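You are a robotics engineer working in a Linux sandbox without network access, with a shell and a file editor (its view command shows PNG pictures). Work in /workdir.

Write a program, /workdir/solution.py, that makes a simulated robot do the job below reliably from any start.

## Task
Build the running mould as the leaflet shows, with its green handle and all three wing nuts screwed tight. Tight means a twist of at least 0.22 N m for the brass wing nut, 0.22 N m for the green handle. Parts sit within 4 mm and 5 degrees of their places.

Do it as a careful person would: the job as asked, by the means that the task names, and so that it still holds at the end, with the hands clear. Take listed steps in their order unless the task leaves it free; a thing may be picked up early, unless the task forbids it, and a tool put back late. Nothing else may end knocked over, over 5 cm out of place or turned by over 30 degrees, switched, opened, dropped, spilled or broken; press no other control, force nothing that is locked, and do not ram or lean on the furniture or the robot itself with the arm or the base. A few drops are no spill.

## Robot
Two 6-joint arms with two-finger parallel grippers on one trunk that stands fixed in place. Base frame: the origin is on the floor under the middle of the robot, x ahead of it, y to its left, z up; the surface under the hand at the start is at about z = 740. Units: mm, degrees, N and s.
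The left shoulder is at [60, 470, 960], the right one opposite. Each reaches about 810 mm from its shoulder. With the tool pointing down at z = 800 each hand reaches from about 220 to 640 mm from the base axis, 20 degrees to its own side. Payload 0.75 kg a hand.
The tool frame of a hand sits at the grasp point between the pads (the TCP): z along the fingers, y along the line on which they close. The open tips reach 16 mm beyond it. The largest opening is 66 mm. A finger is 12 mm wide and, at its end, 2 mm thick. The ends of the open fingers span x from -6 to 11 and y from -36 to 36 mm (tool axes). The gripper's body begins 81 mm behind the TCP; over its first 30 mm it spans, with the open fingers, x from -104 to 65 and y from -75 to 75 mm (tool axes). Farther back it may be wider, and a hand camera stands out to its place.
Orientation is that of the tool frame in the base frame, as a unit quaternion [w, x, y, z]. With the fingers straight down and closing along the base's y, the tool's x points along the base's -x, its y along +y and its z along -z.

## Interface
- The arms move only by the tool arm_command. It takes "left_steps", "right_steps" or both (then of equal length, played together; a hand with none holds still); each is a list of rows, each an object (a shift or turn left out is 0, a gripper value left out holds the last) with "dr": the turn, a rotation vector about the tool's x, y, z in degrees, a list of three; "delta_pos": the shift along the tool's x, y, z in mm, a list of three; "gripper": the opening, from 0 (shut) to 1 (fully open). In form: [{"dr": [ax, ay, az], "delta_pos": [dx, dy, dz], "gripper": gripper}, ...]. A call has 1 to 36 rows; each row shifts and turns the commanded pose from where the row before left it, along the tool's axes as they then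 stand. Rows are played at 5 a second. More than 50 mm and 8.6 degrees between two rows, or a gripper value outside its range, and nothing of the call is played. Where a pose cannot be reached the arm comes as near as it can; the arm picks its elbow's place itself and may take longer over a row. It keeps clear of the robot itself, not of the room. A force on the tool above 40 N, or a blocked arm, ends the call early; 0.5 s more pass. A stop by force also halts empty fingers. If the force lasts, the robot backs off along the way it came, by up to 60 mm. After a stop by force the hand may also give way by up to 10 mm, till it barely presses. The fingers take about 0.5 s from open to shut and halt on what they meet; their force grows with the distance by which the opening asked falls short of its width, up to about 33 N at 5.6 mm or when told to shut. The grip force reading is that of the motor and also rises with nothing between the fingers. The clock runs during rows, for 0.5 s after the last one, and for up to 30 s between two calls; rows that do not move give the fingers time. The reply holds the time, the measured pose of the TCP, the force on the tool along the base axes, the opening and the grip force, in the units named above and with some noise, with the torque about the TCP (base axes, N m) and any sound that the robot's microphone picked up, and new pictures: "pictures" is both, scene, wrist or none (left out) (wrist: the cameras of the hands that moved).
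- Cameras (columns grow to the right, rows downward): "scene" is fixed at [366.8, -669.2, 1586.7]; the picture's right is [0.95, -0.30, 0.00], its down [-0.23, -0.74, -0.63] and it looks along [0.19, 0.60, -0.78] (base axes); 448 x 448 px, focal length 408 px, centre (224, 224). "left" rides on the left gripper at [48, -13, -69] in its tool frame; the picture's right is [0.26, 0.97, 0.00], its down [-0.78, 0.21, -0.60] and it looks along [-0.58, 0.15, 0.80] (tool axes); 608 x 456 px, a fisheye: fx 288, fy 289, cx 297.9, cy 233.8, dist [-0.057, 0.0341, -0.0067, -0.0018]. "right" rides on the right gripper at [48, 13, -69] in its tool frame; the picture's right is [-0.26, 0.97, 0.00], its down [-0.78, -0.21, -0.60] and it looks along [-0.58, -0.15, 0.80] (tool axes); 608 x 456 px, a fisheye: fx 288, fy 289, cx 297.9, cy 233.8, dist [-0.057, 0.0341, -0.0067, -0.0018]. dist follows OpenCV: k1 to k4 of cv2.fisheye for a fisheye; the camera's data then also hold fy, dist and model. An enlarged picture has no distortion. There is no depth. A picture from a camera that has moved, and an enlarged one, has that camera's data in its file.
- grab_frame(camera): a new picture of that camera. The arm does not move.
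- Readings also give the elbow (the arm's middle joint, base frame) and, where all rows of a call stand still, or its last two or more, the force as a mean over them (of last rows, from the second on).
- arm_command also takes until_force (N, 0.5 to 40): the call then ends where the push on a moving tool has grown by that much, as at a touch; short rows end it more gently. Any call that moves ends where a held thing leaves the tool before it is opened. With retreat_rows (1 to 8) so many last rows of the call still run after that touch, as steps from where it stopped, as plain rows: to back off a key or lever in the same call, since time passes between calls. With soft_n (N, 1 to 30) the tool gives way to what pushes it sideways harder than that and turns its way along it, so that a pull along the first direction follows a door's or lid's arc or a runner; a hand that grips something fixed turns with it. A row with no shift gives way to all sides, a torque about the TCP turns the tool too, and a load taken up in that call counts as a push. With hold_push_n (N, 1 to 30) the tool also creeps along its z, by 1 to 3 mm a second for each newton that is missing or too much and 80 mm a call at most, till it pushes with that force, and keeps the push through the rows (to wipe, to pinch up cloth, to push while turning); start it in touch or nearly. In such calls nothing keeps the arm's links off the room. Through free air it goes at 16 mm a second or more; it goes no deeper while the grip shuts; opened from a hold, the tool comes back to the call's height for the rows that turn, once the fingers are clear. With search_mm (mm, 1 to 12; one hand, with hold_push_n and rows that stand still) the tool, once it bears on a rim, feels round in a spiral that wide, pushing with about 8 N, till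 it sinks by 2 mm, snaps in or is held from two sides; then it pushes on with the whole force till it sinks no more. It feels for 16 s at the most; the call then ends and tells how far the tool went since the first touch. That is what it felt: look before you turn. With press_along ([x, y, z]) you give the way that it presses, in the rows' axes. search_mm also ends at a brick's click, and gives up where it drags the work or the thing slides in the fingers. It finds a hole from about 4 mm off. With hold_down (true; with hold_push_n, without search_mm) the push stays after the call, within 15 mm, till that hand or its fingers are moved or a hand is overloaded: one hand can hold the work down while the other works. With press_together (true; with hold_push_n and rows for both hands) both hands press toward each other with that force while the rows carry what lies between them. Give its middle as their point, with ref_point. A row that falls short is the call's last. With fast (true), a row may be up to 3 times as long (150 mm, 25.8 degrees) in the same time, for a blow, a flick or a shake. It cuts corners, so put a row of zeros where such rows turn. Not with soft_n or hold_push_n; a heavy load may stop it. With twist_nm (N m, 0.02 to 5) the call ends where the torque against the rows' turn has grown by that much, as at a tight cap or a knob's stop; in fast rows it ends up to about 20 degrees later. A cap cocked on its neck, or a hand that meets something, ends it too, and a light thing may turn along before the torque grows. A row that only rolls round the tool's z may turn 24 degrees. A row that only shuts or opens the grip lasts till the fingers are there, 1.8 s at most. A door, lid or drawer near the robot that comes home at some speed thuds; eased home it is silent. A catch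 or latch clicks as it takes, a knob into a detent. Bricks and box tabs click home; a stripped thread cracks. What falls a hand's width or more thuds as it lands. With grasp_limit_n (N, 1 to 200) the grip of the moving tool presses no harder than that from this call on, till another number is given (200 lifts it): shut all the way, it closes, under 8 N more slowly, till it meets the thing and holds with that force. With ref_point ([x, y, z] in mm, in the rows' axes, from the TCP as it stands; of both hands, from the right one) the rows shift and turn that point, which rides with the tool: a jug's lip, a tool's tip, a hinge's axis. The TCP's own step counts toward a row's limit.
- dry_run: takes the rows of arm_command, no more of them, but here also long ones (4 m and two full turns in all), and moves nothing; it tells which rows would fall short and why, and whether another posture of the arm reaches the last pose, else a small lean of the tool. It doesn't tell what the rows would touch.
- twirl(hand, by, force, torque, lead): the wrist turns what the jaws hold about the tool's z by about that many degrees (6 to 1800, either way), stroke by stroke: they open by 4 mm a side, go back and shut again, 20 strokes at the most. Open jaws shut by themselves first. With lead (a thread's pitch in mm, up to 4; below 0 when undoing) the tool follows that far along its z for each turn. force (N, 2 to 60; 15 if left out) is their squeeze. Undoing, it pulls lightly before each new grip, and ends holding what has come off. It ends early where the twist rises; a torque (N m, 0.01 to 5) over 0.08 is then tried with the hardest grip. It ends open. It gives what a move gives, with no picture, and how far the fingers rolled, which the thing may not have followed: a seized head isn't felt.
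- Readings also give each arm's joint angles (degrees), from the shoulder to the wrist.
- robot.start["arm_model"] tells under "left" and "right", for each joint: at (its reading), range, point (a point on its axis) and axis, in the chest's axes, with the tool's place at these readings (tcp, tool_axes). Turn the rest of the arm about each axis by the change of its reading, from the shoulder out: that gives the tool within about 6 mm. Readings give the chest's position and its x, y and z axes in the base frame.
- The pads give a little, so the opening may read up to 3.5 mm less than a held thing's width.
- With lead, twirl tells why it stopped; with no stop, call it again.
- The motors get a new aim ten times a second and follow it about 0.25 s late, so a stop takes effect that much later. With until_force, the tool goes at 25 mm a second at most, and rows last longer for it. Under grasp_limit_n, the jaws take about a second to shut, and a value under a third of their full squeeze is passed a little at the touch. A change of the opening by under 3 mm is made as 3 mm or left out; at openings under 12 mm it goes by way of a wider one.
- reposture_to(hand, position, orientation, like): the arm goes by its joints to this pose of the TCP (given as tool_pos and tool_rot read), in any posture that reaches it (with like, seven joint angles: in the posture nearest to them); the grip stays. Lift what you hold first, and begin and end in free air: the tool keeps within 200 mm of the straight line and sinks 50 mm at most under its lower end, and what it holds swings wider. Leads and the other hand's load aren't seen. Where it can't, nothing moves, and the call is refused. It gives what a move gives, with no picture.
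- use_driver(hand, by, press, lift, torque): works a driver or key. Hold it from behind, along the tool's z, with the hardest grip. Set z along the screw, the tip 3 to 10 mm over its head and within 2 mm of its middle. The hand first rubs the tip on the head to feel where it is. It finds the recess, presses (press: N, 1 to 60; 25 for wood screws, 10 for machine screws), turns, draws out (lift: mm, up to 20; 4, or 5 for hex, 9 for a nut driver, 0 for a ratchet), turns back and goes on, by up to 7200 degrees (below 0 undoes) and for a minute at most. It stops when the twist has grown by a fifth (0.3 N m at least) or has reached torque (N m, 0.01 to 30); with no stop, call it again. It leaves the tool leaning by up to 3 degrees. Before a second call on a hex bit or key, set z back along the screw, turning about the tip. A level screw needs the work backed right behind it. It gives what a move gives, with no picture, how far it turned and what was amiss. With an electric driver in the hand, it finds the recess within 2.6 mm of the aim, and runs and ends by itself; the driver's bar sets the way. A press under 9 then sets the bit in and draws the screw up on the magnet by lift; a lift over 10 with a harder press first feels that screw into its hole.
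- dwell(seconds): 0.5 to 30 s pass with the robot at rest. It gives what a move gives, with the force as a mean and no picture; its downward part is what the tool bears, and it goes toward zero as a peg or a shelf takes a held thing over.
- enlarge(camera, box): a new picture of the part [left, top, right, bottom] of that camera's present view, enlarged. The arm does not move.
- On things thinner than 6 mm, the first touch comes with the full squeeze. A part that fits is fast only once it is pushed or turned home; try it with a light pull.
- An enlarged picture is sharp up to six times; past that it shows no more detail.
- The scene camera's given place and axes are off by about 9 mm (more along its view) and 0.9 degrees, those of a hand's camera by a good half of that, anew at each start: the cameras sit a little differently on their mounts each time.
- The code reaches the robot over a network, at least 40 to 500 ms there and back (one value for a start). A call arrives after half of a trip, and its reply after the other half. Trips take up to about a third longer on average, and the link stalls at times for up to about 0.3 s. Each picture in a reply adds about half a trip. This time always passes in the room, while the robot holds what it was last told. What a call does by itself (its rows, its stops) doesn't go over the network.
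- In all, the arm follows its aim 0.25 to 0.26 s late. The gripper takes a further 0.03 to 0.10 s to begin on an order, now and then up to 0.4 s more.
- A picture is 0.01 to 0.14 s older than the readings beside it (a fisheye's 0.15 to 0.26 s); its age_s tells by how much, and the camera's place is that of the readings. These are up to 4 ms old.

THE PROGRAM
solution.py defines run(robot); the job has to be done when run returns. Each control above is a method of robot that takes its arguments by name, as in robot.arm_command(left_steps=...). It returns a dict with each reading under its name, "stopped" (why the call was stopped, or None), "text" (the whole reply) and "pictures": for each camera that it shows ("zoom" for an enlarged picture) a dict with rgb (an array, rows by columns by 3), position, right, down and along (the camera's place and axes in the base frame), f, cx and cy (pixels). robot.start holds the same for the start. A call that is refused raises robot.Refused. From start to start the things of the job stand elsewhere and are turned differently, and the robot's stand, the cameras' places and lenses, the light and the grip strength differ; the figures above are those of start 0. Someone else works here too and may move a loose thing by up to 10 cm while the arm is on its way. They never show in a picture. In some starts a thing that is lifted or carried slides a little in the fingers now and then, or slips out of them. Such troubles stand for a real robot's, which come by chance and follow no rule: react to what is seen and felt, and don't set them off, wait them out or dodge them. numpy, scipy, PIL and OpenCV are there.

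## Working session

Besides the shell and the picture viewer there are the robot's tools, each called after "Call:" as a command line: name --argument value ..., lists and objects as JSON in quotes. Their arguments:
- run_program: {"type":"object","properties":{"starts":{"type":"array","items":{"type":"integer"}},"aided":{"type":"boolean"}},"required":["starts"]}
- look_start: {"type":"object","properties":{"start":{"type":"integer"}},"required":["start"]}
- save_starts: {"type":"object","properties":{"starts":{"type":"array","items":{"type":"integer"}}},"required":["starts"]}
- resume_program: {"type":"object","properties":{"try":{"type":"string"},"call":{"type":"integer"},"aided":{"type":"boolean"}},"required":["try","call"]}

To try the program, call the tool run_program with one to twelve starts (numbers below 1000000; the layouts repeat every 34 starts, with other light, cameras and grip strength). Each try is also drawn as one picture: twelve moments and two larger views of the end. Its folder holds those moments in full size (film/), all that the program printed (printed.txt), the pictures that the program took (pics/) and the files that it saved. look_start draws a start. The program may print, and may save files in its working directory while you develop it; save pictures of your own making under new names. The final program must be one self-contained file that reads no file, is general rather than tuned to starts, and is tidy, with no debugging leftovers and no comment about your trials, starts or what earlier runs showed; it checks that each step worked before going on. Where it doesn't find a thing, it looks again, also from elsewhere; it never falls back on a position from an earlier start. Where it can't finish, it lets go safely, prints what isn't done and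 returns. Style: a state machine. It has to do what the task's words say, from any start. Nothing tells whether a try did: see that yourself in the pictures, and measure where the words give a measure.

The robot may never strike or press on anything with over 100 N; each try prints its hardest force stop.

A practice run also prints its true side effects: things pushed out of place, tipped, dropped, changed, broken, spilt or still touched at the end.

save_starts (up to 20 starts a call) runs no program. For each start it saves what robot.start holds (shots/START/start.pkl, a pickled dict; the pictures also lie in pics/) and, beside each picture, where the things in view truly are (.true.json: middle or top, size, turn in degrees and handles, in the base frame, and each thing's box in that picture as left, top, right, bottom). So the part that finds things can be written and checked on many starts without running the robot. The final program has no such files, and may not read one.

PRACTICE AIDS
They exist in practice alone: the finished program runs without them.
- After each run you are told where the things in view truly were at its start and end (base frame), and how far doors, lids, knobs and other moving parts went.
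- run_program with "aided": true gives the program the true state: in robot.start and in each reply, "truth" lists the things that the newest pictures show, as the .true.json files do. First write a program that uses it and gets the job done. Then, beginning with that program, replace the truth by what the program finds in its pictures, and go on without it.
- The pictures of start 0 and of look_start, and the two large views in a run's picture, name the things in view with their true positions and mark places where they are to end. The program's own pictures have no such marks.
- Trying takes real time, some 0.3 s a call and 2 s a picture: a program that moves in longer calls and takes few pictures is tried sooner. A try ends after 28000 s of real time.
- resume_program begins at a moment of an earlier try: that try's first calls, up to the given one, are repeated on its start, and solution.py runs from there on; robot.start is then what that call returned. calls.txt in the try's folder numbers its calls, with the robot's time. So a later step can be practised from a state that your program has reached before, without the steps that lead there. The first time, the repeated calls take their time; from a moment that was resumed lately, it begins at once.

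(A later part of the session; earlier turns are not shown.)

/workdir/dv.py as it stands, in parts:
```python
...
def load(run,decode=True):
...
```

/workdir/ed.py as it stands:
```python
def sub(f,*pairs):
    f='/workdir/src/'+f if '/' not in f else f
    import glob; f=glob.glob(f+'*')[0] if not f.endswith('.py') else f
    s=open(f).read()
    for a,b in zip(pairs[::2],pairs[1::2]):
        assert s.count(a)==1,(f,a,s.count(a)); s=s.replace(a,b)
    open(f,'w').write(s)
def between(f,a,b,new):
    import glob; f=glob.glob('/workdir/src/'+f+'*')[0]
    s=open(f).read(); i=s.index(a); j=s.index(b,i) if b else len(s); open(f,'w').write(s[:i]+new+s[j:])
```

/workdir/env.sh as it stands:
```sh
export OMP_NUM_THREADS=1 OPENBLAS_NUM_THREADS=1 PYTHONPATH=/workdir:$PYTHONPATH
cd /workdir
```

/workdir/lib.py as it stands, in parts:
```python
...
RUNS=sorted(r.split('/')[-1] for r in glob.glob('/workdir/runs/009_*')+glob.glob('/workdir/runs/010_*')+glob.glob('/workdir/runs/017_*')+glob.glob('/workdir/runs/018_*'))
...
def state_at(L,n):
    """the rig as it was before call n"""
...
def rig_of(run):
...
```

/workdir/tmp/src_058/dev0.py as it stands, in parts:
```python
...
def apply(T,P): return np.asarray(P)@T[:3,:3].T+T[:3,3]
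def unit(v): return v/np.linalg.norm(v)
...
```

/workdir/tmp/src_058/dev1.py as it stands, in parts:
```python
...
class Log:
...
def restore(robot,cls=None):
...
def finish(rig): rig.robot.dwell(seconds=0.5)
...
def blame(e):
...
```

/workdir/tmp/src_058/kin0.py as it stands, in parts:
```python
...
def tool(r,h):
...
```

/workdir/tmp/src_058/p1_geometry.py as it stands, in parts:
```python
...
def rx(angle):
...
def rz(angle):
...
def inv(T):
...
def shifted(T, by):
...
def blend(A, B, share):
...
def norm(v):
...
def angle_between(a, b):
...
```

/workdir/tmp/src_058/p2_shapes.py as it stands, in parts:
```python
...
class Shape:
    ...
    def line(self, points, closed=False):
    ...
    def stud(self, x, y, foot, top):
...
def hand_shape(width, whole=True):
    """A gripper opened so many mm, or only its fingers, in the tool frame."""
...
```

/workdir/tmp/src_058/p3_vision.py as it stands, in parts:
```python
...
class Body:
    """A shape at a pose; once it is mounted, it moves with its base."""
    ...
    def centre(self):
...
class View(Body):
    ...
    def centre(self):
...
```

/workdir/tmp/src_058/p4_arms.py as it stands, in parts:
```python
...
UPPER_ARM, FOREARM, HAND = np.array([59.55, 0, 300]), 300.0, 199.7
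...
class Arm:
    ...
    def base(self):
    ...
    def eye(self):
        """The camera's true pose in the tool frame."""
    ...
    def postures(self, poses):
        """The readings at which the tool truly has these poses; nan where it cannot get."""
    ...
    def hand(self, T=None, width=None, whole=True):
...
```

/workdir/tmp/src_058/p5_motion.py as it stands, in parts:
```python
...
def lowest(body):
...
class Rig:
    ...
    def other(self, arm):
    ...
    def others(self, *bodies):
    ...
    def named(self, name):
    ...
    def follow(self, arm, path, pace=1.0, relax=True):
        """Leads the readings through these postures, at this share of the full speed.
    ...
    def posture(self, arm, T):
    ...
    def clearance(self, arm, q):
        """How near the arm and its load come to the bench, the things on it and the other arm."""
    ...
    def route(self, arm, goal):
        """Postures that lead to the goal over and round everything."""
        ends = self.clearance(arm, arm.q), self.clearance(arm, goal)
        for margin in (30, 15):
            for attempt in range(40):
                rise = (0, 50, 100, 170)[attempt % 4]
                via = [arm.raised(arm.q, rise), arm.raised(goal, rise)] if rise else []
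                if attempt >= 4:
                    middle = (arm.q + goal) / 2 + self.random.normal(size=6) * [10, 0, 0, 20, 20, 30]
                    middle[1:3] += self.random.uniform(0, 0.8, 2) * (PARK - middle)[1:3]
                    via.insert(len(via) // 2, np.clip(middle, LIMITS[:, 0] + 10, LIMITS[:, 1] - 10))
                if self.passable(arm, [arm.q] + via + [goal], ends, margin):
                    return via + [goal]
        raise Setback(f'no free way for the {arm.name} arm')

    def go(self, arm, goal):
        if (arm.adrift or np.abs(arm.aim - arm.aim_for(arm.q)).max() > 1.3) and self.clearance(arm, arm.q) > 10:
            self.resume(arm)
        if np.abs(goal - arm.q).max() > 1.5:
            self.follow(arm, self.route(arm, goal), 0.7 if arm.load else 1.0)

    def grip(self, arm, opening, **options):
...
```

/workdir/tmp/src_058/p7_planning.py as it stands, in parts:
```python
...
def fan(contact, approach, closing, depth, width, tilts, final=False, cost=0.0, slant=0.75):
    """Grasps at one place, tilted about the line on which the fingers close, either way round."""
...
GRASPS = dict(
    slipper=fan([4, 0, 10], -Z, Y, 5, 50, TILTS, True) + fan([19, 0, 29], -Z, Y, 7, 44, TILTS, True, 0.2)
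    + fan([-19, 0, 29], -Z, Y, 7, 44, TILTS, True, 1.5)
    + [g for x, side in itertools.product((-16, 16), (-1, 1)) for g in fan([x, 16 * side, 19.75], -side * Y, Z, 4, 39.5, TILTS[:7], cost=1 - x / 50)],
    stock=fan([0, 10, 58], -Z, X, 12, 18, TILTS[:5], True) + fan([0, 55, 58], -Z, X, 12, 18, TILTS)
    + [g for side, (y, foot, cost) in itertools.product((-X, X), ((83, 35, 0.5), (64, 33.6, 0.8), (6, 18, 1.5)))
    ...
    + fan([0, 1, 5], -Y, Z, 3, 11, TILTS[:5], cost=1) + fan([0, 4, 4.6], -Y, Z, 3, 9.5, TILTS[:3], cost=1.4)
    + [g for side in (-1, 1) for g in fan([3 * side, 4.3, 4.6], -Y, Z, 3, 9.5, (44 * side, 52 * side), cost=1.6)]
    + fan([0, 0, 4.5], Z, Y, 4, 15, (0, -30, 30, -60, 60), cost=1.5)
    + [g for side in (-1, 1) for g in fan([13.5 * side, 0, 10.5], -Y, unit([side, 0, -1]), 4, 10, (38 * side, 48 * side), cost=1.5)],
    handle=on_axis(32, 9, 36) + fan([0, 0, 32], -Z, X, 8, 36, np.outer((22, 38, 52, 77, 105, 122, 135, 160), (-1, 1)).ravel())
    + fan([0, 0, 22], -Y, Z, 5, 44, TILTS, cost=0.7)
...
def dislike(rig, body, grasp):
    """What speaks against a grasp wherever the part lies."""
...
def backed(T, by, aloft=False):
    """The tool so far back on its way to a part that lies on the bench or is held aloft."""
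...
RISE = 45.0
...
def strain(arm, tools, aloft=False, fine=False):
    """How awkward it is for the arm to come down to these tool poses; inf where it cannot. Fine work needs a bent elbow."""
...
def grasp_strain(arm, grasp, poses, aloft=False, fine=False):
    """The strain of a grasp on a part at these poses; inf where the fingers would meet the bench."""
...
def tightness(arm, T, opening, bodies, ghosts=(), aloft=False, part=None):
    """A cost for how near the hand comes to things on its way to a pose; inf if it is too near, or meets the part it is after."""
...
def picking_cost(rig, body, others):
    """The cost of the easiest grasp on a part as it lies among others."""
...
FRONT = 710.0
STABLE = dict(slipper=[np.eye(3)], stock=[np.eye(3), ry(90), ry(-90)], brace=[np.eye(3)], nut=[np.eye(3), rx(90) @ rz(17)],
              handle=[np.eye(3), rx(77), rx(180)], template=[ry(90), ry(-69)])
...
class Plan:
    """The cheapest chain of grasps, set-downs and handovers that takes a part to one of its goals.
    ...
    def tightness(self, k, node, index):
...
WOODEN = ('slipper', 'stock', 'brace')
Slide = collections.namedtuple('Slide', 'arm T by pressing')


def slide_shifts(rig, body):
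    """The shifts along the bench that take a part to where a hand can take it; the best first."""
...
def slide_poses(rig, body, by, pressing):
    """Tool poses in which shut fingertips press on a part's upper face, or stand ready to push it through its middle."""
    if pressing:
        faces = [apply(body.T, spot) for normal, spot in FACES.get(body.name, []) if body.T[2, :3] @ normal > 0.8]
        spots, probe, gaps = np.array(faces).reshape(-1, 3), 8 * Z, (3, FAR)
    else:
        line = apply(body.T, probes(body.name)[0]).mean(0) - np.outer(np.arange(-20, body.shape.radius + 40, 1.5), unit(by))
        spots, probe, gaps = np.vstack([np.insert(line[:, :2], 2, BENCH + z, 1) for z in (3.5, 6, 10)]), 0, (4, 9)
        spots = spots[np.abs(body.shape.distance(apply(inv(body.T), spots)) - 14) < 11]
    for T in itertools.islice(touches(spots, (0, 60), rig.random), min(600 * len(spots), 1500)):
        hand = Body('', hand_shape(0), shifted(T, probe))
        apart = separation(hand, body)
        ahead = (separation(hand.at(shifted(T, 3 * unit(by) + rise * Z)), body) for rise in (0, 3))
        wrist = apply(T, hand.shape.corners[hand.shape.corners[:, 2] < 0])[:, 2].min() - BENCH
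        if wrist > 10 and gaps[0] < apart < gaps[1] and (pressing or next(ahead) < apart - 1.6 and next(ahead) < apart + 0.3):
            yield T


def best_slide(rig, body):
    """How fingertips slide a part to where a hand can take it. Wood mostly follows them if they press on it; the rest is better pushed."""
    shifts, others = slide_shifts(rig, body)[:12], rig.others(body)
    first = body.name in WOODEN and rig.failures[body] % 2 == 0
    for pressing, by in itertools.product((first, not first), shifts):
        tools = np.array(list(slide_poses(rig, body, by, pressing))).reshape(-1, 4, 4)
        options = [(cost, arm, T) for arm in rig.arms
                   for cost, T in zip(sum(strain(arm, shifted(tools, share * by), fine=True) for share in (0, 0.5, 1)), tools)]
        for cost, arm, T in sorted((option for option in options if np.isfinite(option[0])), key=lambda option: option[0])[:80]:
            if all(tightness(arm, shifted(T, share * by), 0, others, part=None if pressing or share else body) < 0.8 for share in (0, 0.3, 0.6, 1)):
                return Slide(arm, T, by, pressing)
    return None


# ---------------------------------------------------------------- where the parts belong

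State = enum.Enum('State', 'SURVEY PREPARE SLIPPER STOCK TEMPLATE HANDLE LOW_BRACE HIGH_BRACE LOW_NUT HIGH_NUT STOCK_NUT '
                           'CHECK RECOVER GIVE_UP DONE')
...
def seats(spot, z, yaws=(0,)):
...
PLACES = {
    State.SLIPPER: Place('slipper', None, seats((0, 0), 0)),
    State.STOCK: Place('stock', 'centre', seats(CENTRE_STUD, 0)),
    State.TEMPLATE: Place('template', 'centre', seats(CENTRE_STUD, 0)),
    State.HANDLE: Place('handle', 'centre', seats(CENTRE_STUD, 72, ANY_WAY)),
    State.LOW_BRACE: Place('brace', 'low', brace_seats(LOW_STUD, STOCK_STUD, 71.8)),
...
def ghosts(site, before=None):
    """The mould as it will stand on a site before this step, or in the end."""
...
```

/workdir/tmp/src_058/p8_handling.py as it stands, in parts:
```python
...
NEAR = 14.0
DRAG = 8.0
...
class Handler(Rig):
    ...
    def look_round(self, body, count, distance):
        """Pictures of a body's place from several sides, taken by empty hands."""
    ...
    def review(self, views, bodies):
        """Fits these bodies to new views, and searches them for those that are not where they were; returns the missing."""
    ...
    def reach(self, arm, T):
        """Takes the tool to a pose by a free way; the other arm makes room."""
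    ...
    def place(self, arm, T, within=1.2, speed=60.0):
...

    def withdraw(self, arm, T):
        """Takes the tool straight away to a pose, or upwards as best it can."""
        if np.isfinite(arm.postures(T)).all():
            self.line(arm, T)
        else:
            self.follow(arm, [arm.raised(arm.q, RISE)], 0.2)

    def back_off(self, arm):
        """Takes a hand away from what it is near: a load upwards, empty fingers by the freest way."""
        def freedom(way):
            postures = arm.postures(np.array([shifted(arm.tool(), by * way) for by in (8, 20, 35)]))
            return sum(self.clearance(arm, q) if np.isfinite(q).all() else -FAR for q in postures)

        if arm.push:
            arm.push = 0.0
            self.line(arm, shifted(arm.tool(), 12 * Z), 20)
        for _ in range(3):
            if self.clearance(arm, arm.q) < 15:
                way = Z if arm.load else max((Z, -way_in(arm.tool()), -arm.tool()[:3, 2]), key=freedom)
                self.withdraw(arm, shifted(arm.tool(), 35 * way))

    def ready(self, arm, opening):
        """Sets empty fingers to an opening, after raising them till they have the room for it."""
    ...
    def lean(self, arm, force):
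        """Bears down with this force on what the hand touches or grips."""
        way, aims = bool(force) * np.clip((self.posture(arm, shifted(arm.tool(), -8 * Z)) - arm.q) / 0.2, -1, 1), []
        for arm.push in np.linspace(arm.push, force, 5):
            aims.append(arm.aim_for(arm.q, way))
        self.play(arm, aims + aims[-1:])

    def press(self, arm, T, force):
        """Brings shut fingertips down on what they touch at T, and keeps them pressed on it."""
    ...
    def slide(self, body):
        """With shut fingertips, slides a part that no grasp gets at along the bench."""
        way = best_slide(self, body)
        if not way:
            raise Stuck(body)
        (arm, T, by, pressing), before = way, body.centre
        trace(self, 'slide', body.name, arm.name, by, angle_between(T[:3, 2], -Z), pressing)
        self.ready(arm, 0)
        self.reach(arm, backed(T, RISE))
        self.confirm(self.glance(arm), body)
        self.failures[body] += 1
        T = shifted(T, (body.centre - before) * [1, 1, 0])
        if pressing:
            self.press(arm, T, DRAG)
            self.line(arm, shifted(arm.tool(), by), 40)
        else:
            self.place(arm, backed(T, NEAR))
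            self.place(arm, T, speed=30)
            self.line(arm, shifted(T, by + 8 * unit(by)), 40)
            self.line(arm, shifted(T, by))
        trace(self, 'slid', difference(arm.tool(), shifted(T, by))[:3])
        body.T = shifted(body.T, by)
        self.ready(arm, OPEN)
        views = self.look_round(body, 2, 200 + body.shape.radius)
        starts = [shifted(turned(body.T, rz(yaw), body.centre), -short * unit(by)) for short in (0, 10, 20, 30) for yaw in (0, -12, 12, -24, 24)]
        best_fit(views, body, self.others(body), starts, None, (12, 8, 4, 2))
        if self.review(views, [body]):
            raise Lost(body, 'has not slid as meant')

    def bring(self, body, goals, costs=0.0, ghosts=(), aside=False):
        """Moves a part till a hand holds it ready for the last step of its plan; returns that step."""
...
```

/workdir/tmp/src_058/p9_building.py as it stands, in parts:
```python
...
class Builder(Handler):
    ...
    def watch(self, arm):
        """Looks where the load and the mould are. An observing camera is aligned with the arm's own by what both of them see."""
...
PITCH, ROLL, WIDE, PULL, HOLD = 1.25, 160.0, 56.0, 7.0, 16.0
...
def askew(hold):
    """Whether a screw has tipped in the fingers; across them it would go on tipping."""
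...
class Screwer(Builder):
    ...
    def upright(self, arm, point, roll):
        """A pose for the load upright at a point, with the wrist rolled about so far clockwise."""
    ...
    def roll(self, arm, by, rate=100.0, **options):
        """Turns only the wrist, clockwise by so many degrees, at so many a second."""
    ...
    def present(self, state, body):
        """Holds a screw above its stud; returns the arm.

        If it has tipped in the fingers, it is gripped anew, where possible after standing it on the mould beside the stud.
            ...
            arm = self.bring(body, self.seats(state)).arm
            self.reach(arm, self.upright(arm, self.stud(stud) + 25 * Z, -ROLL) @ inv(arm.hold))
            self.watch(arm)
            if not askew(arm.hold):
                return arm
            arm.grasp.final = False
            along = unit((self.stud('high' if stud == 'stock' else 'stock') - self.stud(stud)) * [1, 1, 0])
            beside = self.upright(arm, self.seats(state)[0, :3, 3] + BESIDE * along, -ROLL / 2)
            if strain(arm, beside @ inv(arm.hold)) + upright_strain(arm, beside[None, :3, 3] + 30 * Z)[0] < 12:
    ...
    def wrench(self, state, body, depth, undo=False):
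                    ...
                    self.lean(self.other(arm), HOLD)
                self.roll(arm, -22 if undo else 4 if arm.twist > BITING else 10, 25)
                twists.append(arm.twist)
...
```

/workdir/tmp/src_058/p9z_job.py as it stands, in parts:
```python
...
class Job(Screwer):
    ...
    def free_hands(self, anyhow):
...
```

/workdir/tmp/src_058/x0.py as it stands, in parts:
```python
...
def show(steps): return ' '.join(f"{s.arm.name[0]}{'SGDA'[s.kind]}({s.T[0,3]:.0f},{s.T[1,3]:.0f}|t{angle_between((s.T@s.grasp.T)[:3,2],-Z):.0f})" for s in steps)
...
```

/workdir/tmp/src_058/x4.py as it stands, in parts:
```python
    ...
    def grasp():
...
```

```bash
. /workdir/env.sh; cd /workdir; cat > t_r4.py <<'E'
from lib import *
L=dv.load('058_start38')
print([ (j['range'],j['at']) for j in L[0]['arm_model']['right']['joints']] if 'joints' in L[0]['arm_model']['right'] else L[0]['arm_model']['right'])
rigs=[rig_of(r) for r in RUNS]
E=[[a.errors.copy() for a in r.arms] for r in rigs]
print(np.array(E)[:,:,:9].reshape(-1,9).std(0), np.array(E)[:,:,:9].reshape(-1,9).mean(0))
for run,rig in zip(RUNS,rigs):
    for b in rig.bodies:
        if b.name not in GRASPS: continue
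        far=min(norm((b.centre-a.shoulder)[:2]) for a in rig.arms)
        if far<560: continue
        c=[]
        for e in E[::2]:
            for a,x in zip(rig.arms,e): a.errors=x
            c.append(picking_cost(rig,b,rig.others(b)))
        c=np.array(c)
        if c.max()>4.5: print(run,b.name,b.centre[:2].round(),round(far),'inf',(~np.isfinite(c)).sum(),'/',len(c),np.round(np.median(c),1))
E
timeout 550 python t_r4.py; grep -n "nut" src/p2*.py | head -20
```

```text
{'at': [39.06, 1.06, 0.0, 89.66, 0.01, 90.54, 38.92], 'range': [[-175.0, 175.0], [-104.0, 70.0], [0.0, 0.0], [2.0, 178.0], [-175.0, 175.0], [-105.0, 126.0], [-175.0, 175.0]], 'point': [[60.0, -470.0, -48.0], [60.0, -470.0, 0.0], [60.0, -470.0, 0.0], [110.6, -429.0, 298.8], [265.9, -303.0, 296.3], [343.5, -240.0, 295.0], [341.7, -241.4, 190.3]], 'axis': [[0.0, 0.0, 1.0], [-0.6301, 0.7765, 0.0], [0.0, 0.0, 0.0], [-0.6301, 0.7765, 0.0], [0.7765, 0.63, -0.0127], [-0.6301, 0.7765, 0.0002], [-0.0173, -0.0138, -0.9998]], 'slides': [False, False, False, False, False, False, False], 'tcp': [340.1, -242.7, 95.3], 'tool_axes': [[-0.9999, -0.0015, 0.0165], [-0.0017, 0.9999, -0.0137], [-0.0165, -0.0138, -0.9998]]}
[0.78 0.28 0.27 2.37 1.33 2.11 0.02 1.54 0.66] [ 0.13  0.03 -0.02 -0.36  0.25  0.41 -0.   -0.   -0.45]
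010_start3 brace [ 615. -123.] 654 inf 17 / 17 inf
017_start6 brace [ 683. -308.] 643 inf 17 / 17 inf
010_start7 brace [ 705. -326.] 661 inf 17 / 17 inf
010_start11 nut [581. -43.] 673 inf 17 / 17 inf
010_start13 template [622. 374.] 570 inf 17 / 17 inf
018_start21 slipper [576. -64.] 657 inf 6 / 17 4.7
018_start23 brace [600.  54.] 682 inf 17 / 17 inf
018_start26 brace [ 691. -447.] 631 inf 17 / 17 inf
147:def nut_shape():
184:              nut=nut_shape(), handle=handle_shape(), rest=rest_shape(), leaflet=leaflet_shape())
```

```bash
. /workdir/env.sh; cd /workdir; sed -n 147,162p src/p2*.py; cat > t_r3.py <<'E'
from lib import *
rigs=[rig_of(r) for r in RUNS]
E=[[a.errors.copy() for a in r.arms] for r in rigs]
rig=rig_of('017_start4')
body=max(rig.named('nut'),key=lambda b:b.centre[0]); print(body.T)
arm=rig.arms[1]; print(arm.errors)
for i,g in enumerate(GRASPS['nut']):
    T=body.T@g.T
    w=norm(apply(inv(arm.base()),T[:3,3]-HAND*T[:3,2])-arm.shoulder)
    h=lowest(arm.hand(T,g.opening))
    if w<610: print(i,g.width,g.cost,'tilt',round(angle_between(T[:3,2],-Z)),'wrist',round(w),'h',round(h,1),arm.postures(T),grasp_strain(arm,g,body.T[None]),dislike(rig,body,g))
print(picking_cost(rig,body,rig.others(body)))
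for r in rigs: print(r.arms[0].shoulder, end=' ') if 0 else 0
far=[(round(min(norm((b.centre-a.shoulder)[:2]) for a in r.arms)),run[4:],b.name,round(float(picking_cost(r,b,r.others(b))),1)) for run,r in zip(RUNS,rigs) for b in r.bodies if b.name in GRASPS and min(norm((b.centre-a.shoulder)[:2]) for a in r.arms)>640]
print(sorted(far)[::-1])
E
timeout 300 python t_r3.py
```

```text
def nut_shape():
    shape = Shape().lathe(0, 0, [(8, 0), (6.6, 9.1)])
    shape.ring(0, 0, 0, 8).ring(0, 0, 0, 4.4).ring(0, 0, 9.1, 6.6).ring(0, 0, 9.1, 4.4)
    wing = [(7.6, 1.2), (12.1, 2), (19.1, 9), (20.6, 15.1), (18.1, 19.2), (13, 18.7), (6.3, 9.3)]
    for side in (-1, 1):
        shape.prism(1, (-1.7, 1.7), [(side * x, z) for x, z in wing])
    return shape.done(4)


def handle_shape():
    knob = [(10.9, 16), (16.6, 23.4), (18, 26.7), (18, 38.6), (17, 41.4), (14, 44)]
    return Shape().lathe(0, 0, [(11.7, 0), (11.7, 8), (10.9, 16)]).lathe(0, 0, knob).ring(0, 0, 8, 11.7).done()


def rest_shape():
    return Shape().box((-30, 30), (-97.5, 97.5), (0, 9.5)).box((-8, 8), (-77.3, 77.3), (9.5, 82)).done()
[[   1.      0.02   -0.05  785.6 ]
 [  -0.05    0.03   -1.   -381.6 ]
 [  -0.02    1.      0.03  746.97]
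 [   0.      0.      0.      1.  ]]
[ 0.09 -0.45  0.13  1.17 -1.57  4.97 -0.01 -0.87 -0.79  0.11  0.35 -7.11  0.75  2.05  0.04 -0.25  0.2 ]
50 9.5 1.82 tilt 43 wrist 593 h 5.1 [nan nan nan nan nan nan] [inf] 1.82
51 9.5 1.82 tilt 43 wrist 597 h 5.1 [nan nan nan nan nan nan] [inf] 1.82
52 9.5 1.86 tilt 51 wrist 576 h -13.5 [   9.71   68.46   47.47  -39.81   19.42 -141.01] [inf] 1.86
53 9.5 1.86 tilt 51 wrist 579 h 4.9 [  9.64  68.91  45.54 -37.    20.57  35.99] [1.07] 1.86
66 10 1.74 tilt 46 wrist 603 h 0.9 [nan nan nan nan nan nan] [inf] 1.74
67 10 1.74 tilt 46 wrist 601 h -3.6 [nan nan nan nan nan nan] [inf] 1.74
2.9303933936023983
[(729, 'start4', 'nut', 2.9), (722, 'start31', 'handle', 1.4), (706, 'start9', 'brace', 3.4), (703, 'start10', 'nut', 2.1), (696, 'start16', 'nut', 2.0), (691, 'start9', 'brace', 0.5), (690, 'start16', 'brace', 0.9), (686, 'start31', 'nut', 0.7), (686, 'start19', 'nut', 0.5), (682, 'start23', 'brace', inf), (673, 'start11', 'nut', inf), (668, 'start13', 'brace', 1.4), (667, 'start0', 'slipper', 1.9), (666, 'start6', 'slipper', 1.9), (662, 'start23', 'nut', 0.4), (662, 'start15', 'nut', 0.8), (661, 'start7', 'brace', inf), (659, 'start22', 'brace', 0.6), (657, 'start21', 'slipper', inf), (655, 'start4', 'brace', 0.7), (654, 'start3', 'brace', inf), (653, 'start11', 'brace', 0.6), (652, 'start32', 'nut', 1.2), (649, 'start0', 'handle', 1.8), (643, 'start6', 'brace', inf), (643, 'start30', 'handle', 0.8), (642, 'start22', 'stock', 0.3), (642, 'start1', 'nut', 1.2)]
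```

```bash
. /workdir/env.sh; cd /workdir; cat > tmp/e1.py <<'E'
from ed import *
sub('p5','''        """Postures that lead to the goal over and round everything."""
        ends = self.clearance(arm, arm.q), self.clearance(arm, goal)
        for margin in (30, 15):
''','''        """Postures that lead to the goal over and round everything, and the pace for them: the narrower, the slower."""
        ends = self.clearance(arm, arm.q), self.clearance(arm, goal)
        for margin, pace in ((30, 1.0), (15, 1.0), (8, 0.4), (4, 0.2)):
''','''                    return via + [goal]
''','''                    return via + [goal], min(pace, 0.7) if arm.load else pace
''','''            self.follow(arm, self.route(arm, goal), 0.7 if arm.load else 1.0)
''','''            self.follow(arm, *self.route(arm, goal))
''')
sub('p8','''            self.line(arm, shifted(arm.tool(), 12 * Z), 20)
        for _ in range(3):
            if self.clearance(arm, arm.q) < 15:''','''            self.withdraw(arm, shifted(arm.tool(), 12 * Z), 20)
        for _ in range(3):
            if self.clearance(arm, arm.q) < 15:''',
'''    def withdraw(self, arm, T):
        """Takes the tool straight away to a pose, or upwards as best it can."""
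        if np.isfinite(arm.postures(T)).all():
            self.line(arm, T)
''','''    def withdraw(self, arm, T, speed=60.0):
        """Takes the tool straight away to a pose, or upwards as best it can."""
        if np.isfinite(arm.postures(np.array([blend(arm.tool(), T, share) for share in (0.3, 0.6, 1)]))).all():
            self.line(arm, T, speed)
''',
'''        way, aims = bool(force) * np.clip((self.posture(arm, shifted(arm.tool(), -8 * Z)) - arm.q) / 0.2, -1, 1), []
''','''        way, aims = bool(force) * np.clip(np.nan_to_num(arm.postures(shifted(arm.tool(), -8 * Z)) - arm.q) / 0.2, -1, 1), []
''')
sub('p9_','''            self.reach(arm, self.upright(arm, self.stud(stud) + 25 * Z, -ROLL) @ inv(arm.hold))
            self.watch(arm)
            if not askew(arm.hold):
''','''            if not askew(arm.hold):
                self.reach(arm, self.upright(arm, self.stud(stud) + 25 * Z, -ROLL) @ inv(arm.hold))
                self.watch(arm)
            if not askew(arm.hold):
''','self.roll(arm, -22 if undo','self.roll(arm, -20 if undo')
sub('p7','''    + [g for side in (-1, 1) for g in fan([3 * side, 4.3, 4.6], -Y, Z, 3, 9.5, (44 * side, 52 * side), cost=1.6)]
''','''    + [g for side in (-1, 1) for g in fan([3 * side, 4.3, 4.6], -Y, Z, 3, 9.5, (44 * side, 52 * side), cost=1.6)]
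    + [g for side in (-1, 1) for g in fan([-0.5 * side, 4.3, 4.6], -Y, Z, 3, 9.5, [52 * side], cost=2.2)]
    + [g for side in (-1, 1) for g in fan([-12.5 * side, 0.3, 10.3], -Y, Z, 2.5, 17, (40 * side, 50 * side), cost=4)]
''')
E
python tmp/e1.py; cat > t_r.py <<'E'
from lib import *
L=dv.load('058_start47'); rig=state_at(L,1290); rig.robot=Log.__new__(Log)
body=[b for b in rig.named('nut') if not b.base][0]
s=Plan(rig,body,rig.seats(State.STOCK_NUT)).steps[0]; arm=s.arm
print(rig.route(arm,arm.postures(backed(s.T@s.grasp.T,RISE))))
L=dv.load('058_start48'); rig=state_at(L,191); rig.robot=Log.__new__(Log)
body=min(rig.named('nut'),key=lambda b:norm(b.T[:2,3]-[455,-236])); state=[k for k,v in rig.parts.items() if v is body][0]
s=Plan(rig,body,rig.site@PLACES[state].seats,0.0,ghosts(rig.site,state),True).steps; print(show(s)); s=s[0]; arm=s.arm
goal=arm.postures(backed(s.T@s.grasp.T,RISE)); print(arm.q,goal,rig.clearance(arm,arm.q),rig.clearance(arm,goal))
try: print(rig.route(arm,goal))
except Setback as e: print(e)
L=dv.load('058_start55'); rig=state_at(L,265); rig.robot=Log.__new__(Log)
body=rig.named('template')[0]
s=Plan(rig,body,rig.seats(State.TEMPLATE)).steps; print(show(s)); s=s[0]; arm=s.arm
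goal=arm.postures(s.T@inv(arm.hold)); print(arm.q,goal,rig.clearance(arm,arm.q),rig.clearance(arm,goal),rig.other(arm).q)
try: print(rig.route(arm,goal))
except Setback as e: print(e)
L=dv.load('058_start38')
for n in (212,1668):
  rig=state_at(L,n); rig.robot=Log.__new__(Log)
  body=max(rig.named('nut'),key=lambda b:b.centre[0]);arm=rig.arms[1]
  for i,g in enumerate(GRASPS['nut']):
    T=body.T@g.T
    c=grasp_strain(arm,g,body.T[None])[0]
    if np.isfinite(c): print(i,g.width,g.cost,'tilt',round(angle_between(T[:3,2],-Z)),'h',round(lowest(arm.hand(T,g.opening)),1),arm.postures(T),c,dislike(rig,body,g),tightness(arm,T,g.opening,rig.others(body),part=body))
print(show(Plan(rig,body,rig.seats(State.HIGH_NUT)).steps))
E
timeout 500 python t_r.py
```

```text
([array([68.68, 63.17, 43.32, -8.77, 28.64, 16.38])], 0.4)
rS(455,-236|t46) rD(460,-240|t45)
[  45.29   24.8   126.88 -102.72   27.93  -41.42] [  45.75   25.41  126.63 -105.17   30.22  140.91] 21.16350555419922 27.254440307617188
([array([  45.29,   15.91,  126.88, -102.72,   25.97,  -41.42]), array([  45.75,   16.54,  126.63, -105.17,   27.9 ,  140.91]), array([  45.75,   25.41,  126.63, -105.17,   30.22,  140.91])], 0.4)
lA(454,110|t46) rA(454,110|t59) rG(324,-82|t15)
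[ 10.99  20.2  114.71 -17.57  42.56  -8.28] [ 61.68  32.49  76.51 -50.36  52.97 -35.17] 16.44436264038086 40.0 [-30.39 -35.15 120.06   0.08  89.68  -0.42]
([array([ 11.86,  13.26, 112.51, -59.3 ,  41.28,  32.15]), array([ 61.68,  32.49,  76.51, -50.36,  52.97, -35.17])], 0.7)
57 9.5 2.46 tilt 50 h 5.4 [ 10.72  69.24  44.55 -42.11  24.11  43.21] 1.0501575998641328 2.46 inf
65 17 4.25 tilt 48 h 2.2 [ 10.4   66.35  50.1  -42.03  23.22  43.59] 0.5875020588426328 4.25 0.0
65 17 4.25 tilt 48 h 2.0 [ 10.58  66.66  49.32 -41.82  24.25  43.57] 0.6028198787681226 4.25 0.0
```

```bash
. /workdir/env.sh; cd /workdir; cat > tmp/e1.py <<'E'
from ed import *
sub('p7','''    + [g for side in (-1, 1) for g in fan([-0.5 * side, 4.3, 4.6], -Y, Z, 3, 9.5, [52 * side], cost=2.2)]
''','',
'nut=[np.eye(3), rx(90) @ rz(17)],','nut=[np.eye(3), rx(90) @ rz(17), rx(90) @ rz(-17)],')
E
python tmp/e1.py; cat > t_r.py <<'E'
from lib import *
L=dv.load('058_start38')
for n in (212,1668):
  rig=state_at(L,n); rig.robot=Log.__new__(Log)
  body=max(rig.named('nut'),key=lambda b:b.centre[0]);arm=rig.arms[1]
  t=time.time()
  p=Plan(rig,body,rig.site@PLACES[State.HIGH_NUT].seats,0.0,ghosts(rig.site,State.HIGH_NUT),n==212); print(p.total,show(p.steps),time.time()-t)
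  for s in p.steps[:3]: print(GRASPS['nut'].index(s.grasp),s.T[:3,:3][2])
E
timeout 500 python t_r.py; grep -n "def rolled" -A12 src/p6*.py
```

```text
26.374663030229712 rS(787,-381|t48) rD(610,-400|t33) 3.202085256576538
61 [-0.03  1.    0.03]
61 [-0.29  0.96  0.  ]
26.06340965911025 rS(787,-381|t48) rD(610,-400|t33) rD(610,-400|t17) rA(329,-34|t38) lA(329,-34|t99) lD(580,440|t45) lD(580,440|t0) lG(488,148|t0) 0.856614351272583
61 [-0.03  1.    0.04]
61 [-0.29  0.96  0.  ]
31 [-0.29  0.96  0.  ]
94:def rolled(body):
95-    """The poses into which a nut on its side may have rolled or tipped."""
96-    if body.name != 'nut' or body.T[2, 2] > 0.7:
97-        return []
98-    return [resting(body.shape, rz(azimuth(body.T[:3, 2]) + 90) @ R, body.centre, lift) for R, lift in LIES['nut'][:-1]]
99-
100-
101-def guesses(views, name, lies, region, bench, known, most):
102-    """The poses on the bench, in one of these lies, that best match where the thing's colour is seen."""
103-    shape, (inner, outer) = SHAPES[name], probes(name)
104-    step = 3.0 if shape.radius < 40 else 4.0
105-    tall = max(apply(resting(shape, R, Z, lift), inner)[:, 2].max() - BENCH for R, lift in lies)
106-    corner = np.append(region[0] - shape.radius - 20, BENCH + 1.5)
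```

```bash
. /workdir/env.sh; cd /workdir; cat src/e12.py; cat mk.py; sed -n 205,216p runs/058_start38/calls.txt | cut -c1-150
```

```text
PATIENCE=4
def run(robot):
    global CALL,STATE
    t=min(TABLE,key=lambda t:abs(t-robot.start['t'])); until=State.STOCK
    if abs(t-robot.start['t'])<4:
        CALL,STATE=TABLE[t]; rig=restore(robot,Job)
        if CALL>1000: until=State.CHECK
        else:
            try: rig.recover()
            except Setback as e: print(e)
    else:
        robot=Log(robot,112); start=dict(robot.start); start['pictures']={h:robot.grab_frame(camera=h)['pictures'][h] for h in ('left','right')}
        robot.start=start; rig=Job(robot); robot.rig=rig
        for a in rig.arms:
            rig.resume(a); rig.grip(a,66)
            if a.tool()[2,3]<950: rig.follow(a,[a.raised(a.q,120)],0.3)
    old=Job.pending
    Job.pending=lambda s: State.DONE if until in s.finished else old(s)
    rig.run(); finish(rig)
"""python mk.py exp.py RUN CALL : builds solution.py that resumes with the state after that call"""
from lib import *
exp,run,call=sys.argv[1],sys.argv[2],int(sys.argv[3])
L=dv.load(run,False)
nxt=[d for d in L if d['_n']==call+1 and d.get('_before')]
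if nxt: st=nxt[0]['_before']
if nxt and nxt[0]['_name']=='arm_command':
    rig=thaw(st,Log.__new__(Log))
    for a in rig.arms:
        if a.name+'_steps' in nxt[0]['_kw'] and not a.was[2]: a.aim,a.sent=a.was[:2]
    st=freeze(rig)
if nxt and int(run[:3])<25 and call!=70:
    rig=thaw(st,Log.__new__(Log)); base=[r for r in RUNS if r.split('_')[1]==run.split('_')[1]][0]
    for a,e in zip(rig.arms,pickle.load(open(f'runs/{base}/cal.pkl','rb'))[0]): a.errors=e
    st=freeze(rig)
if call==70 or not nxt:
    assert call==70
    rig=rig_of(run)
    st=freeze(rig)
src=''.join(open(f).read() for f in sorted(glob.glob('src/p[1-9]*.py')))+open('src/dev1.py').read()
open('solution.py','w').write(src+f'CALL={call}\nSTATE={base64.b64encode(st)!r}\n'+''.join(open(f).read() for f in exp.split(',')))
print(len(st),'bytes of state')
205 463.6 s arm_command
206 464.6 s arm_command
207 464.9 s grab_frame
208 468.1 s arm_command
209 469.1 s arm_command
210 469.4 s grab_frame
211 499.2 s arm_command
212 504.5 s arm_command
213 505.5 s arm_command
214 505.8 s grab_frame
215 508.0 s arm_command
216 509.0 s arm_command
```

```bash
. /workdir/env.sh; cd /workdir; cat > src/e13.py <<'E'
def run(robot):
    rig=restore(robot,Job)
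    body=max(rig.named('nut'),key=lambda b:b.centre[0])
    try:
        step=rig.bring(body,rig.site@PLACES[State.HIGH_NUT].seats)
        print('ready',show([step]),rig.arms[0].hold)
    except Setback as e: print(blame(e))
    finish(rig)
E
python mk.py src/e13.py 058_start38 210
```

```text
5698 bytes of state
```

Call:
resume_program --try "058_start38" --call 210 --aided true

```text
start 38: the program ran to its end; ended at 500 s after 12 calls; force stops 0; side effects: none; picture: runs/059_start38/film.png
truly, at the start (base frame, mm): mould slipper middle [526.0, -266.0, 791.0], turned 1.0 degrees; mould stock middle [414.0, 195.0, 791.0], turned -98.0 degrees; zinc template middle [556.0, 410.0, 744.0], turned -113.0 degrees; red brace middle [406.0, -102.0, 746.0], turned -100.0 degrees; red brace middle [535.0, 17.0, 746.0], turned 64.0 degrees; green handle middle [489.0, -527.0, 757.0], turned -24.0 degrees; brass wing nut middle [443.0, -348.0, 748.0], turned 163.0 degrees; brass wing nut middle [782.0, -396.0, 748.0], turned -5.0 degrees; brass wing nut middle [525.0, -163.0, 748.0], turned -39.0 degrees; template rest middle [487.0, 300.0, 781.0], turned -90.0 degrees
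truly, at the end (base frame, mm): mould slipper middle [399.0, 77.0, 791.0], turned 40.0 degrees; mould stock middle [344.0, 441.0, 791.0], turned -31.0 degrees; zinc template middle [556.0, 410.0, 744.0], turned -113.0 degrees; red brace middle [406.0, -102.0, 746.0], turned -100.0 degrees; red brace middle [535.0, 17.0, 746.0], turned 64.0 degrees; green handle middle [489.0, -527.0, 757.0], turned -24.0 degrees; brass wing nut middle [780.0, -406.0, 747.0], turned -62.0 degrees; brass wing nut middle [525.0, -163.0, 748.0], turned -39.0 degrees; leaflet middle [786.0, -53.0, 873.0], turned -91.0 degrees
Lost bring:2137>pick:2030>take:2001 : the nut was not gripped as meant: the fingers closed to 9 mm
```

```bash
. /workdir/env.sh; cd /workdir; cat runs/059_start38/trace.txt | cut -c1-200; cat > src/e13.py <<'E'
def run(robot):
    rig=restore(robot,Job)
    body=max(rig.named('nut'),key=lambda b:b.centre[0])
    for k in range(3):
        try:
            step=rig.bring(body,rig.site@PLACES[State.HIGH_NUT].seats)
            print('ready',show([step]),rig.arms[0].hold); break
        except Setback as e:
            print(blame(e)); rig.free_hands(False)
            print(rig.review(rig.look_round(body,3,220),[body]),body.T)
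    finish(rig)
E
python mk.py src/e13.py 058_start38 210; python sv.py 059_start38 $(grep grab_frame runs/059_start38/calls.txt | tail -2 | cut -d' ' -f1)
```

```text
[210] nut rS(787,-381|t48) rD(610,-400|t33) rD(610,-400|t17) rA(329,-34|t38) lA(329,-34|t99) lD(620,520|t45) lD(620,520|t0) lG(484,151|t0)
[215] confirm nut 0.74 [ 2.02  0.31 -0.29  1.37 -1.93  1.99]
[218] confirm nut 0.80 [ 0.44 -0.16  0.09 -0.09 -0.16  0.06]
5698 bytes of state
```

Call:
resume_program --try "058_start38" --call 210 --aided true

```text
start 38: the program ran to its end; ended at 583 s after 43 calls; force stops 0; side effects: none; picture: runs/060_start38/film.png
truly, at the start (base frame, mm): mould slipper middle [526.0, -266.0, 791.0], turned 1.0 degrees; mould stock middle [414.0, 195.0, 791.0], turned -98.0 degrees; zinc template middle [556.0, 410.0, 744.0], turned -113.0 degrees; red brace middle [406.0, -102.0, 746.0], turned -100.0 degrees; red brace middle [535.0, 17.0, 746.0], turned 64.0 degrees; green handle middle [489.0, -527.0, 757.0], turned -24.0 degrees; brass wing nut middle [443.0, -348.0, 748.0], turned 163.0 degrees; brass wing nut middle [782.0, -396.0, 748.0], turned -5.0 degrees; brass wing nut middle [525.0, -163.0, 748.0], turned -39.0 degrees; template rest middle [487.0, 300.0, 781.0], turned -90.0 degrees
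truly, at the end (base frame, mm): mould slipper middle [399.0, 77.0, 791.0], turned 40.0 degrees; mould stock middle [344.0, 441.0, 791.0], turned -31.0 degrees; zinc template middle [556.0, 410.0, 744.0], turned -113.0 degrees; red brace middle [406.0, -102.0, 746.0], turned -100.0 degrees; red brace middle [535.0, 17.0, 746.0], turned 64.0 degrees; green handle middle [489.0, -527.0, 757.0], turned -24.0 degrees; brass wing nut middle [783.0, -409.0, 747.0], turned -59.0 degrees; brass wing nut middle [525.0, -163.0, 748.0], turned -39.0 degrees; leaflet middle [786.0, -53.0, 873.0], turned -91.0 degrees
Lost bring:2137>pick:2030>take:2001 : the nut was not gripped as meant: the fingers closed to 9 mm
[] [[   0.5     0.13   -0.86  795.92]
 [  -0.82   -0.24   -0.52 -397.73]
 [  -0.27    0.96   -0.02  747.12]
 [   0.      0.      0.      1.  ]]
Stuck bring:2130>slide:2097 : there is no free way to move the nut
[] [[   0.49    0.14   -0.86  795.79]
 [  -0.83   -0.25   -0.5  -398.44]
 [  -0.28    0.96   -0.01  747.35]
 [   0.      0.      0.      1.  ]]
Stuck bring:2130>slide:2097 : there is no free way to move the nut
[] [[   0.48    0.14   -0.86  795.98]
 [  -0.83   -0.26   -0.5  -398.48]
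 [  -0.29    0.96   -0.    747.39]
 [   0.      0.      0.      1.  ]]
```

```bash
. /workdir/env.sh; cd /workdir; cat > tmp/e1.py <<'E'
from ed import *
sub('p7','''    + [g for side in (-1, 1) for g in fan([-12.5 * side, 0.3, 10.3], -Y, Z, 2.5, 17, (40 * side, 50 * side), cost=4)]
''','',
'nut=[np.eye(3), rx(90) @ rz(17), rx(90) @ rz(-17)],','nut=[np.eye(3), rx(90) @ rz(17)],',
'''Slide = collections.namedtuple('Slide', 'arm T by pressing')
''','''Slide = collections.namedtuple('Slide', 'arm T by manner opening')
PRESS, PUSH, PINCH = range(3)
GAPE = 34
''')
between('p7','def best_slide(','# ---------------------------------------------------------------- where the parts belong','''def pinches(body, by):
    """Tool poses in which open fingers stand round a wing of a nut; so they reach farther than with any grasp."""
    for wing in apply(body.T, [[-13, 0, 10.3], [13, 0, 10.3]]) if body.name == 'nut' else []:
        for grasp in fan(wing, -Z, np.cross(Z, unit(by)), 2.5, 0, (40, 50)):
            rise = max(1 - lowest(Body('', hand_shape(GAPE), grasp.T)), 0)
            if rise < 4:
                yield shifted(grasp.T, rise * Z)


def best_slide(rig, body):
    """How fingertips slide a part to where a hand can take it.

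    Wood mostly follows them if they press on it; the rest is better pushed, or else drawn in a pinch.
    """
    shifts, others = slide_shifts(rig, body)[:12], rig.others(body)
    manners = (PRESS, PUSH) if body.name in WOODEN and rig.failures[body] % 2 == 0 else (PUSH, PRESS, PINCH)
    for manner, by in itertools.product(manners, shifts):
        tools = pinches(body, by) if manner == PINCH else slide_poses(rig, body, by, manner == PRESS)
        tools, opening = np.array(list(tools)).reshape(-1, 4, 4), GAPE * (manner == PINCH)
        costs = [sum(strain(arm, shifted(tools, share * by), fine=True) for share in (0, 0.5, 1)) for arm in rig.arms]
        options = [(cost, arm, T) for arm, row in zip(rig.arms, costs) for cost, T in zip(row, tools) if np.isfinite(cost)]
        for cost, arm, T in sorted(options, key=lambda option: option[0])[:80]:
            if all(tightness(arm, shifted(T, share * by), opening, others, part=None if manner == PRESS or share else body) < 0.8
                   for share in (0, 0.3, 0.6, 1)):
                return Slide(arm, T, by, manner, opening)
    return None


''')
sub('p8','''        """With shut fingertips, slides a part that no grasp gets at along the bench."""''','''        """With the fingertips, slides a part that no grasp gets at along the bench."""''',
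'''(arm, T, by, pressing), before''','''(arm, T, by, manner, opening), before''',
'''angle_between(T[:3, 2], -Z), pressing)
        self.ready(arm, 0)''','''angle_between(T[:3, 2], -Z), manner)
        self.ready(arm, opening)''',
'''        if pressing:
            self.press(arm, T, DRAG)
            self.line(arm, shifted(arm.tool(), by), 40)
        else:
            self.place(arm, backed(T, NEAR))
            self.place(arm, T, speed=30)
            self.line(arm, shifted(T, by + 8 * unit(by)), 40)
            self.line(arm, shifted(T, by))
''','''        if manner == PRESS:
            self.press(arm, T, DRAG)
            self.line(arm, shifted(arm.tool(), by), 40)
        else:
            self.place(arm, backed(T, NEAR))
            self.place(arm, T, speed=30)
        if manner == PUSH:
            self.line(arm, shifted(T, by + 8 * unit(by)), 40)
            self.line(arm, shifted(T, by))
        if manner == PINCH:
            self.grip(arm, 0)
            self.line(arm, shifted(T, by + 2 * Z), 30)
            self.grip(arm, opening)
''')
E
python tmp/e1.py; grep -n "def between" -A8 ed.py; cat > t_r.py <<'E'
from lib import *
for run,n in (('058_start38',212),('060_start38',250)):
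  L=dv.load(run); rig=state_at(L,n); rig.robot=Log.__new__(Log)
  body=max(rig.named('nut'),key=lambda b:b.centre[0]);arm=rig.arms[1]
  t=time.time(); s=best_slide(rig,body); print(body.T[:3,3],s and (s.T,s.by,s.manner,s.arm.postures(s.T)),time.time()-t)
E
timeout 500 python t_r.py; python mk.py src/e13.py 058_start38 210
```

```text
8:def between(f,a,b,new):
9-    import glob; f=glob.glob('/workdir/src/'+f+'*')[0]
10-    s=open(f).read(); i=s.index(a); j=s.index(b,i) if b else len(s); open(f,'w').write(s[:i]+new+s[j:])
[ 787.   -381.06  747.45] (array([[  -0.64,    0.  ,    0.77,  764.5 ],
       [   0.  ,    1.  ,   -0.  , -389.78],
       [  -0.77,    0.  ,   -0.64,  759.13],
       [   0.  ,    0.  ,    0.  ,    1.  ]]), array([-160.,    0.,    0.]), 2, array([  8.25,  64.54,  54.97, -32.39,  14.15,  30.57])) 5.7321226596832275
[ 795.79 -398.44  747.35] (array([[  -0.64,    0.  ,    0.77,  772.18],
       [   0.  ,    1.  ,   -0.  , -392.88],
       [  -0.77,    0.  ,   -0.64,  761.93],
       [   0.  ,    0.  ,    0.  ,    1.  ]]), array([-50.,   0.,   0.]), 2, array([  7.82,  65.93,  51.41, -26.89,  15.88,  24.7 ])) 5.71256422996521
5698 bytes of state
```

Call:
resume_program --try "058_start38" --call 210 --aided true

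```text
start 38: the program ran to its end; ended at 617 s after 52 calls; force stops 0; side effects: none; picture: runs/061_start38/film.png
truly, at the start (base frame, mm): mould slipper middle [526.0, -266.0, 791.0], turned 1.0 degrees; mould stock middle [414.0, 195.0, 791.0], turned -98.0 degrees; zinc template middle [556.0, 410.0, 744.0], turned -113.0 degrees; red brace middle [406.0, -102.0, 746.0], turned -100.0 degrees; red brace middle [535.0, 17.0, 746.0], turned 64.0 degrees; green handle middle [489.0, -527.0, 757.0], turned -24.0 degrees; brass wing nut middle [443.0, -348.0, 748.0], turned 163.0 degrees; brass wing nut middle [782.0, -396.0, 748.0], turned -5.0 degrees; brass wing nut middle [525.0, -163.0, 748.0], turned -39.0 degrees; template rest middle [487.0, 300.0, 781.0], turned -90.0 degrees
truly, at the end (base frame, mm): mould slipper middle [399.0, 77.0, 791.0], turned 40.0 degrees; mould stock middle [344.0, 441.0, 791.0], turned -31.0 degrees; zinc template middle [556.0, 410.0, 744.0], turned -113.0 degrees; red brace middle [406.0, -102.0, 746.0], turned -100.0 degrees; red brace middle [535.0, 17.0, 746.0], turned 64.0 degrees; green handle middle [489.0, -527.0, 757.0], turned -24.0 degrees; brass wing nut middle [443.0, -348.0, 748.0], turned 163.0 degrees; brass wing nut middle [788.0, -414.0, 747.0], turned 145.0 degrees; brass wing nut middle [525.0, -163.0, 748.0], turned -39.0 degrees; leaflet middle [786.0, -53.0, 873.0], turned -91.0 degrees
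Stuck bring:2150>slide:2112 : there is no free way to move the nut
[] [[  -0.79    0.23    0.56  787.36]
 [   0.54   -0.18    0.83 -416.36]
 [   0.29    0.96    0.01  747.16]
 [   0.      0.      0.      1.  ]]
Stuck bring:2150>slide:2112 : there is no free way to move the nut
[] [[  -0.79    0.22    0.57  787.02]
 [   0.54   -0.19    0.82 -415.87]
 [   0.29    0.96    0.02  747.2 ]
 [   0.      0.      0.      1.  ]]
Stuck bring:2150>slide:2112 : there is no free way to move the nut
[] [[  -0.79    0.22    0.57  786.8 ]
 [   0.54   -0.19    0.82 -415.88]
 [   0.29    0.96    0.03  747.3 ]
 [   0.      0.      0.      1.  ]]
```

```bash
. /workdir/env.sh; cd /workdir; cat runs/061_start38/trace.txt | cut -c1-200
```

```text
[210] nut 
[210] slide nut right [-160.    0.    0.] 50.00 2
[215] confirm nut 0.80 [ 1.61  0.61 -0.16  1.82 -1.62  2.4 ]
[224] slid [0.92 1.39 2.63]
[232] doubt nut 0.00 0.66 [158.54 -37.72  -0.08  21.31  -7.11 142.26]
[232] nut 
[241] nut 
[251] nut 
```

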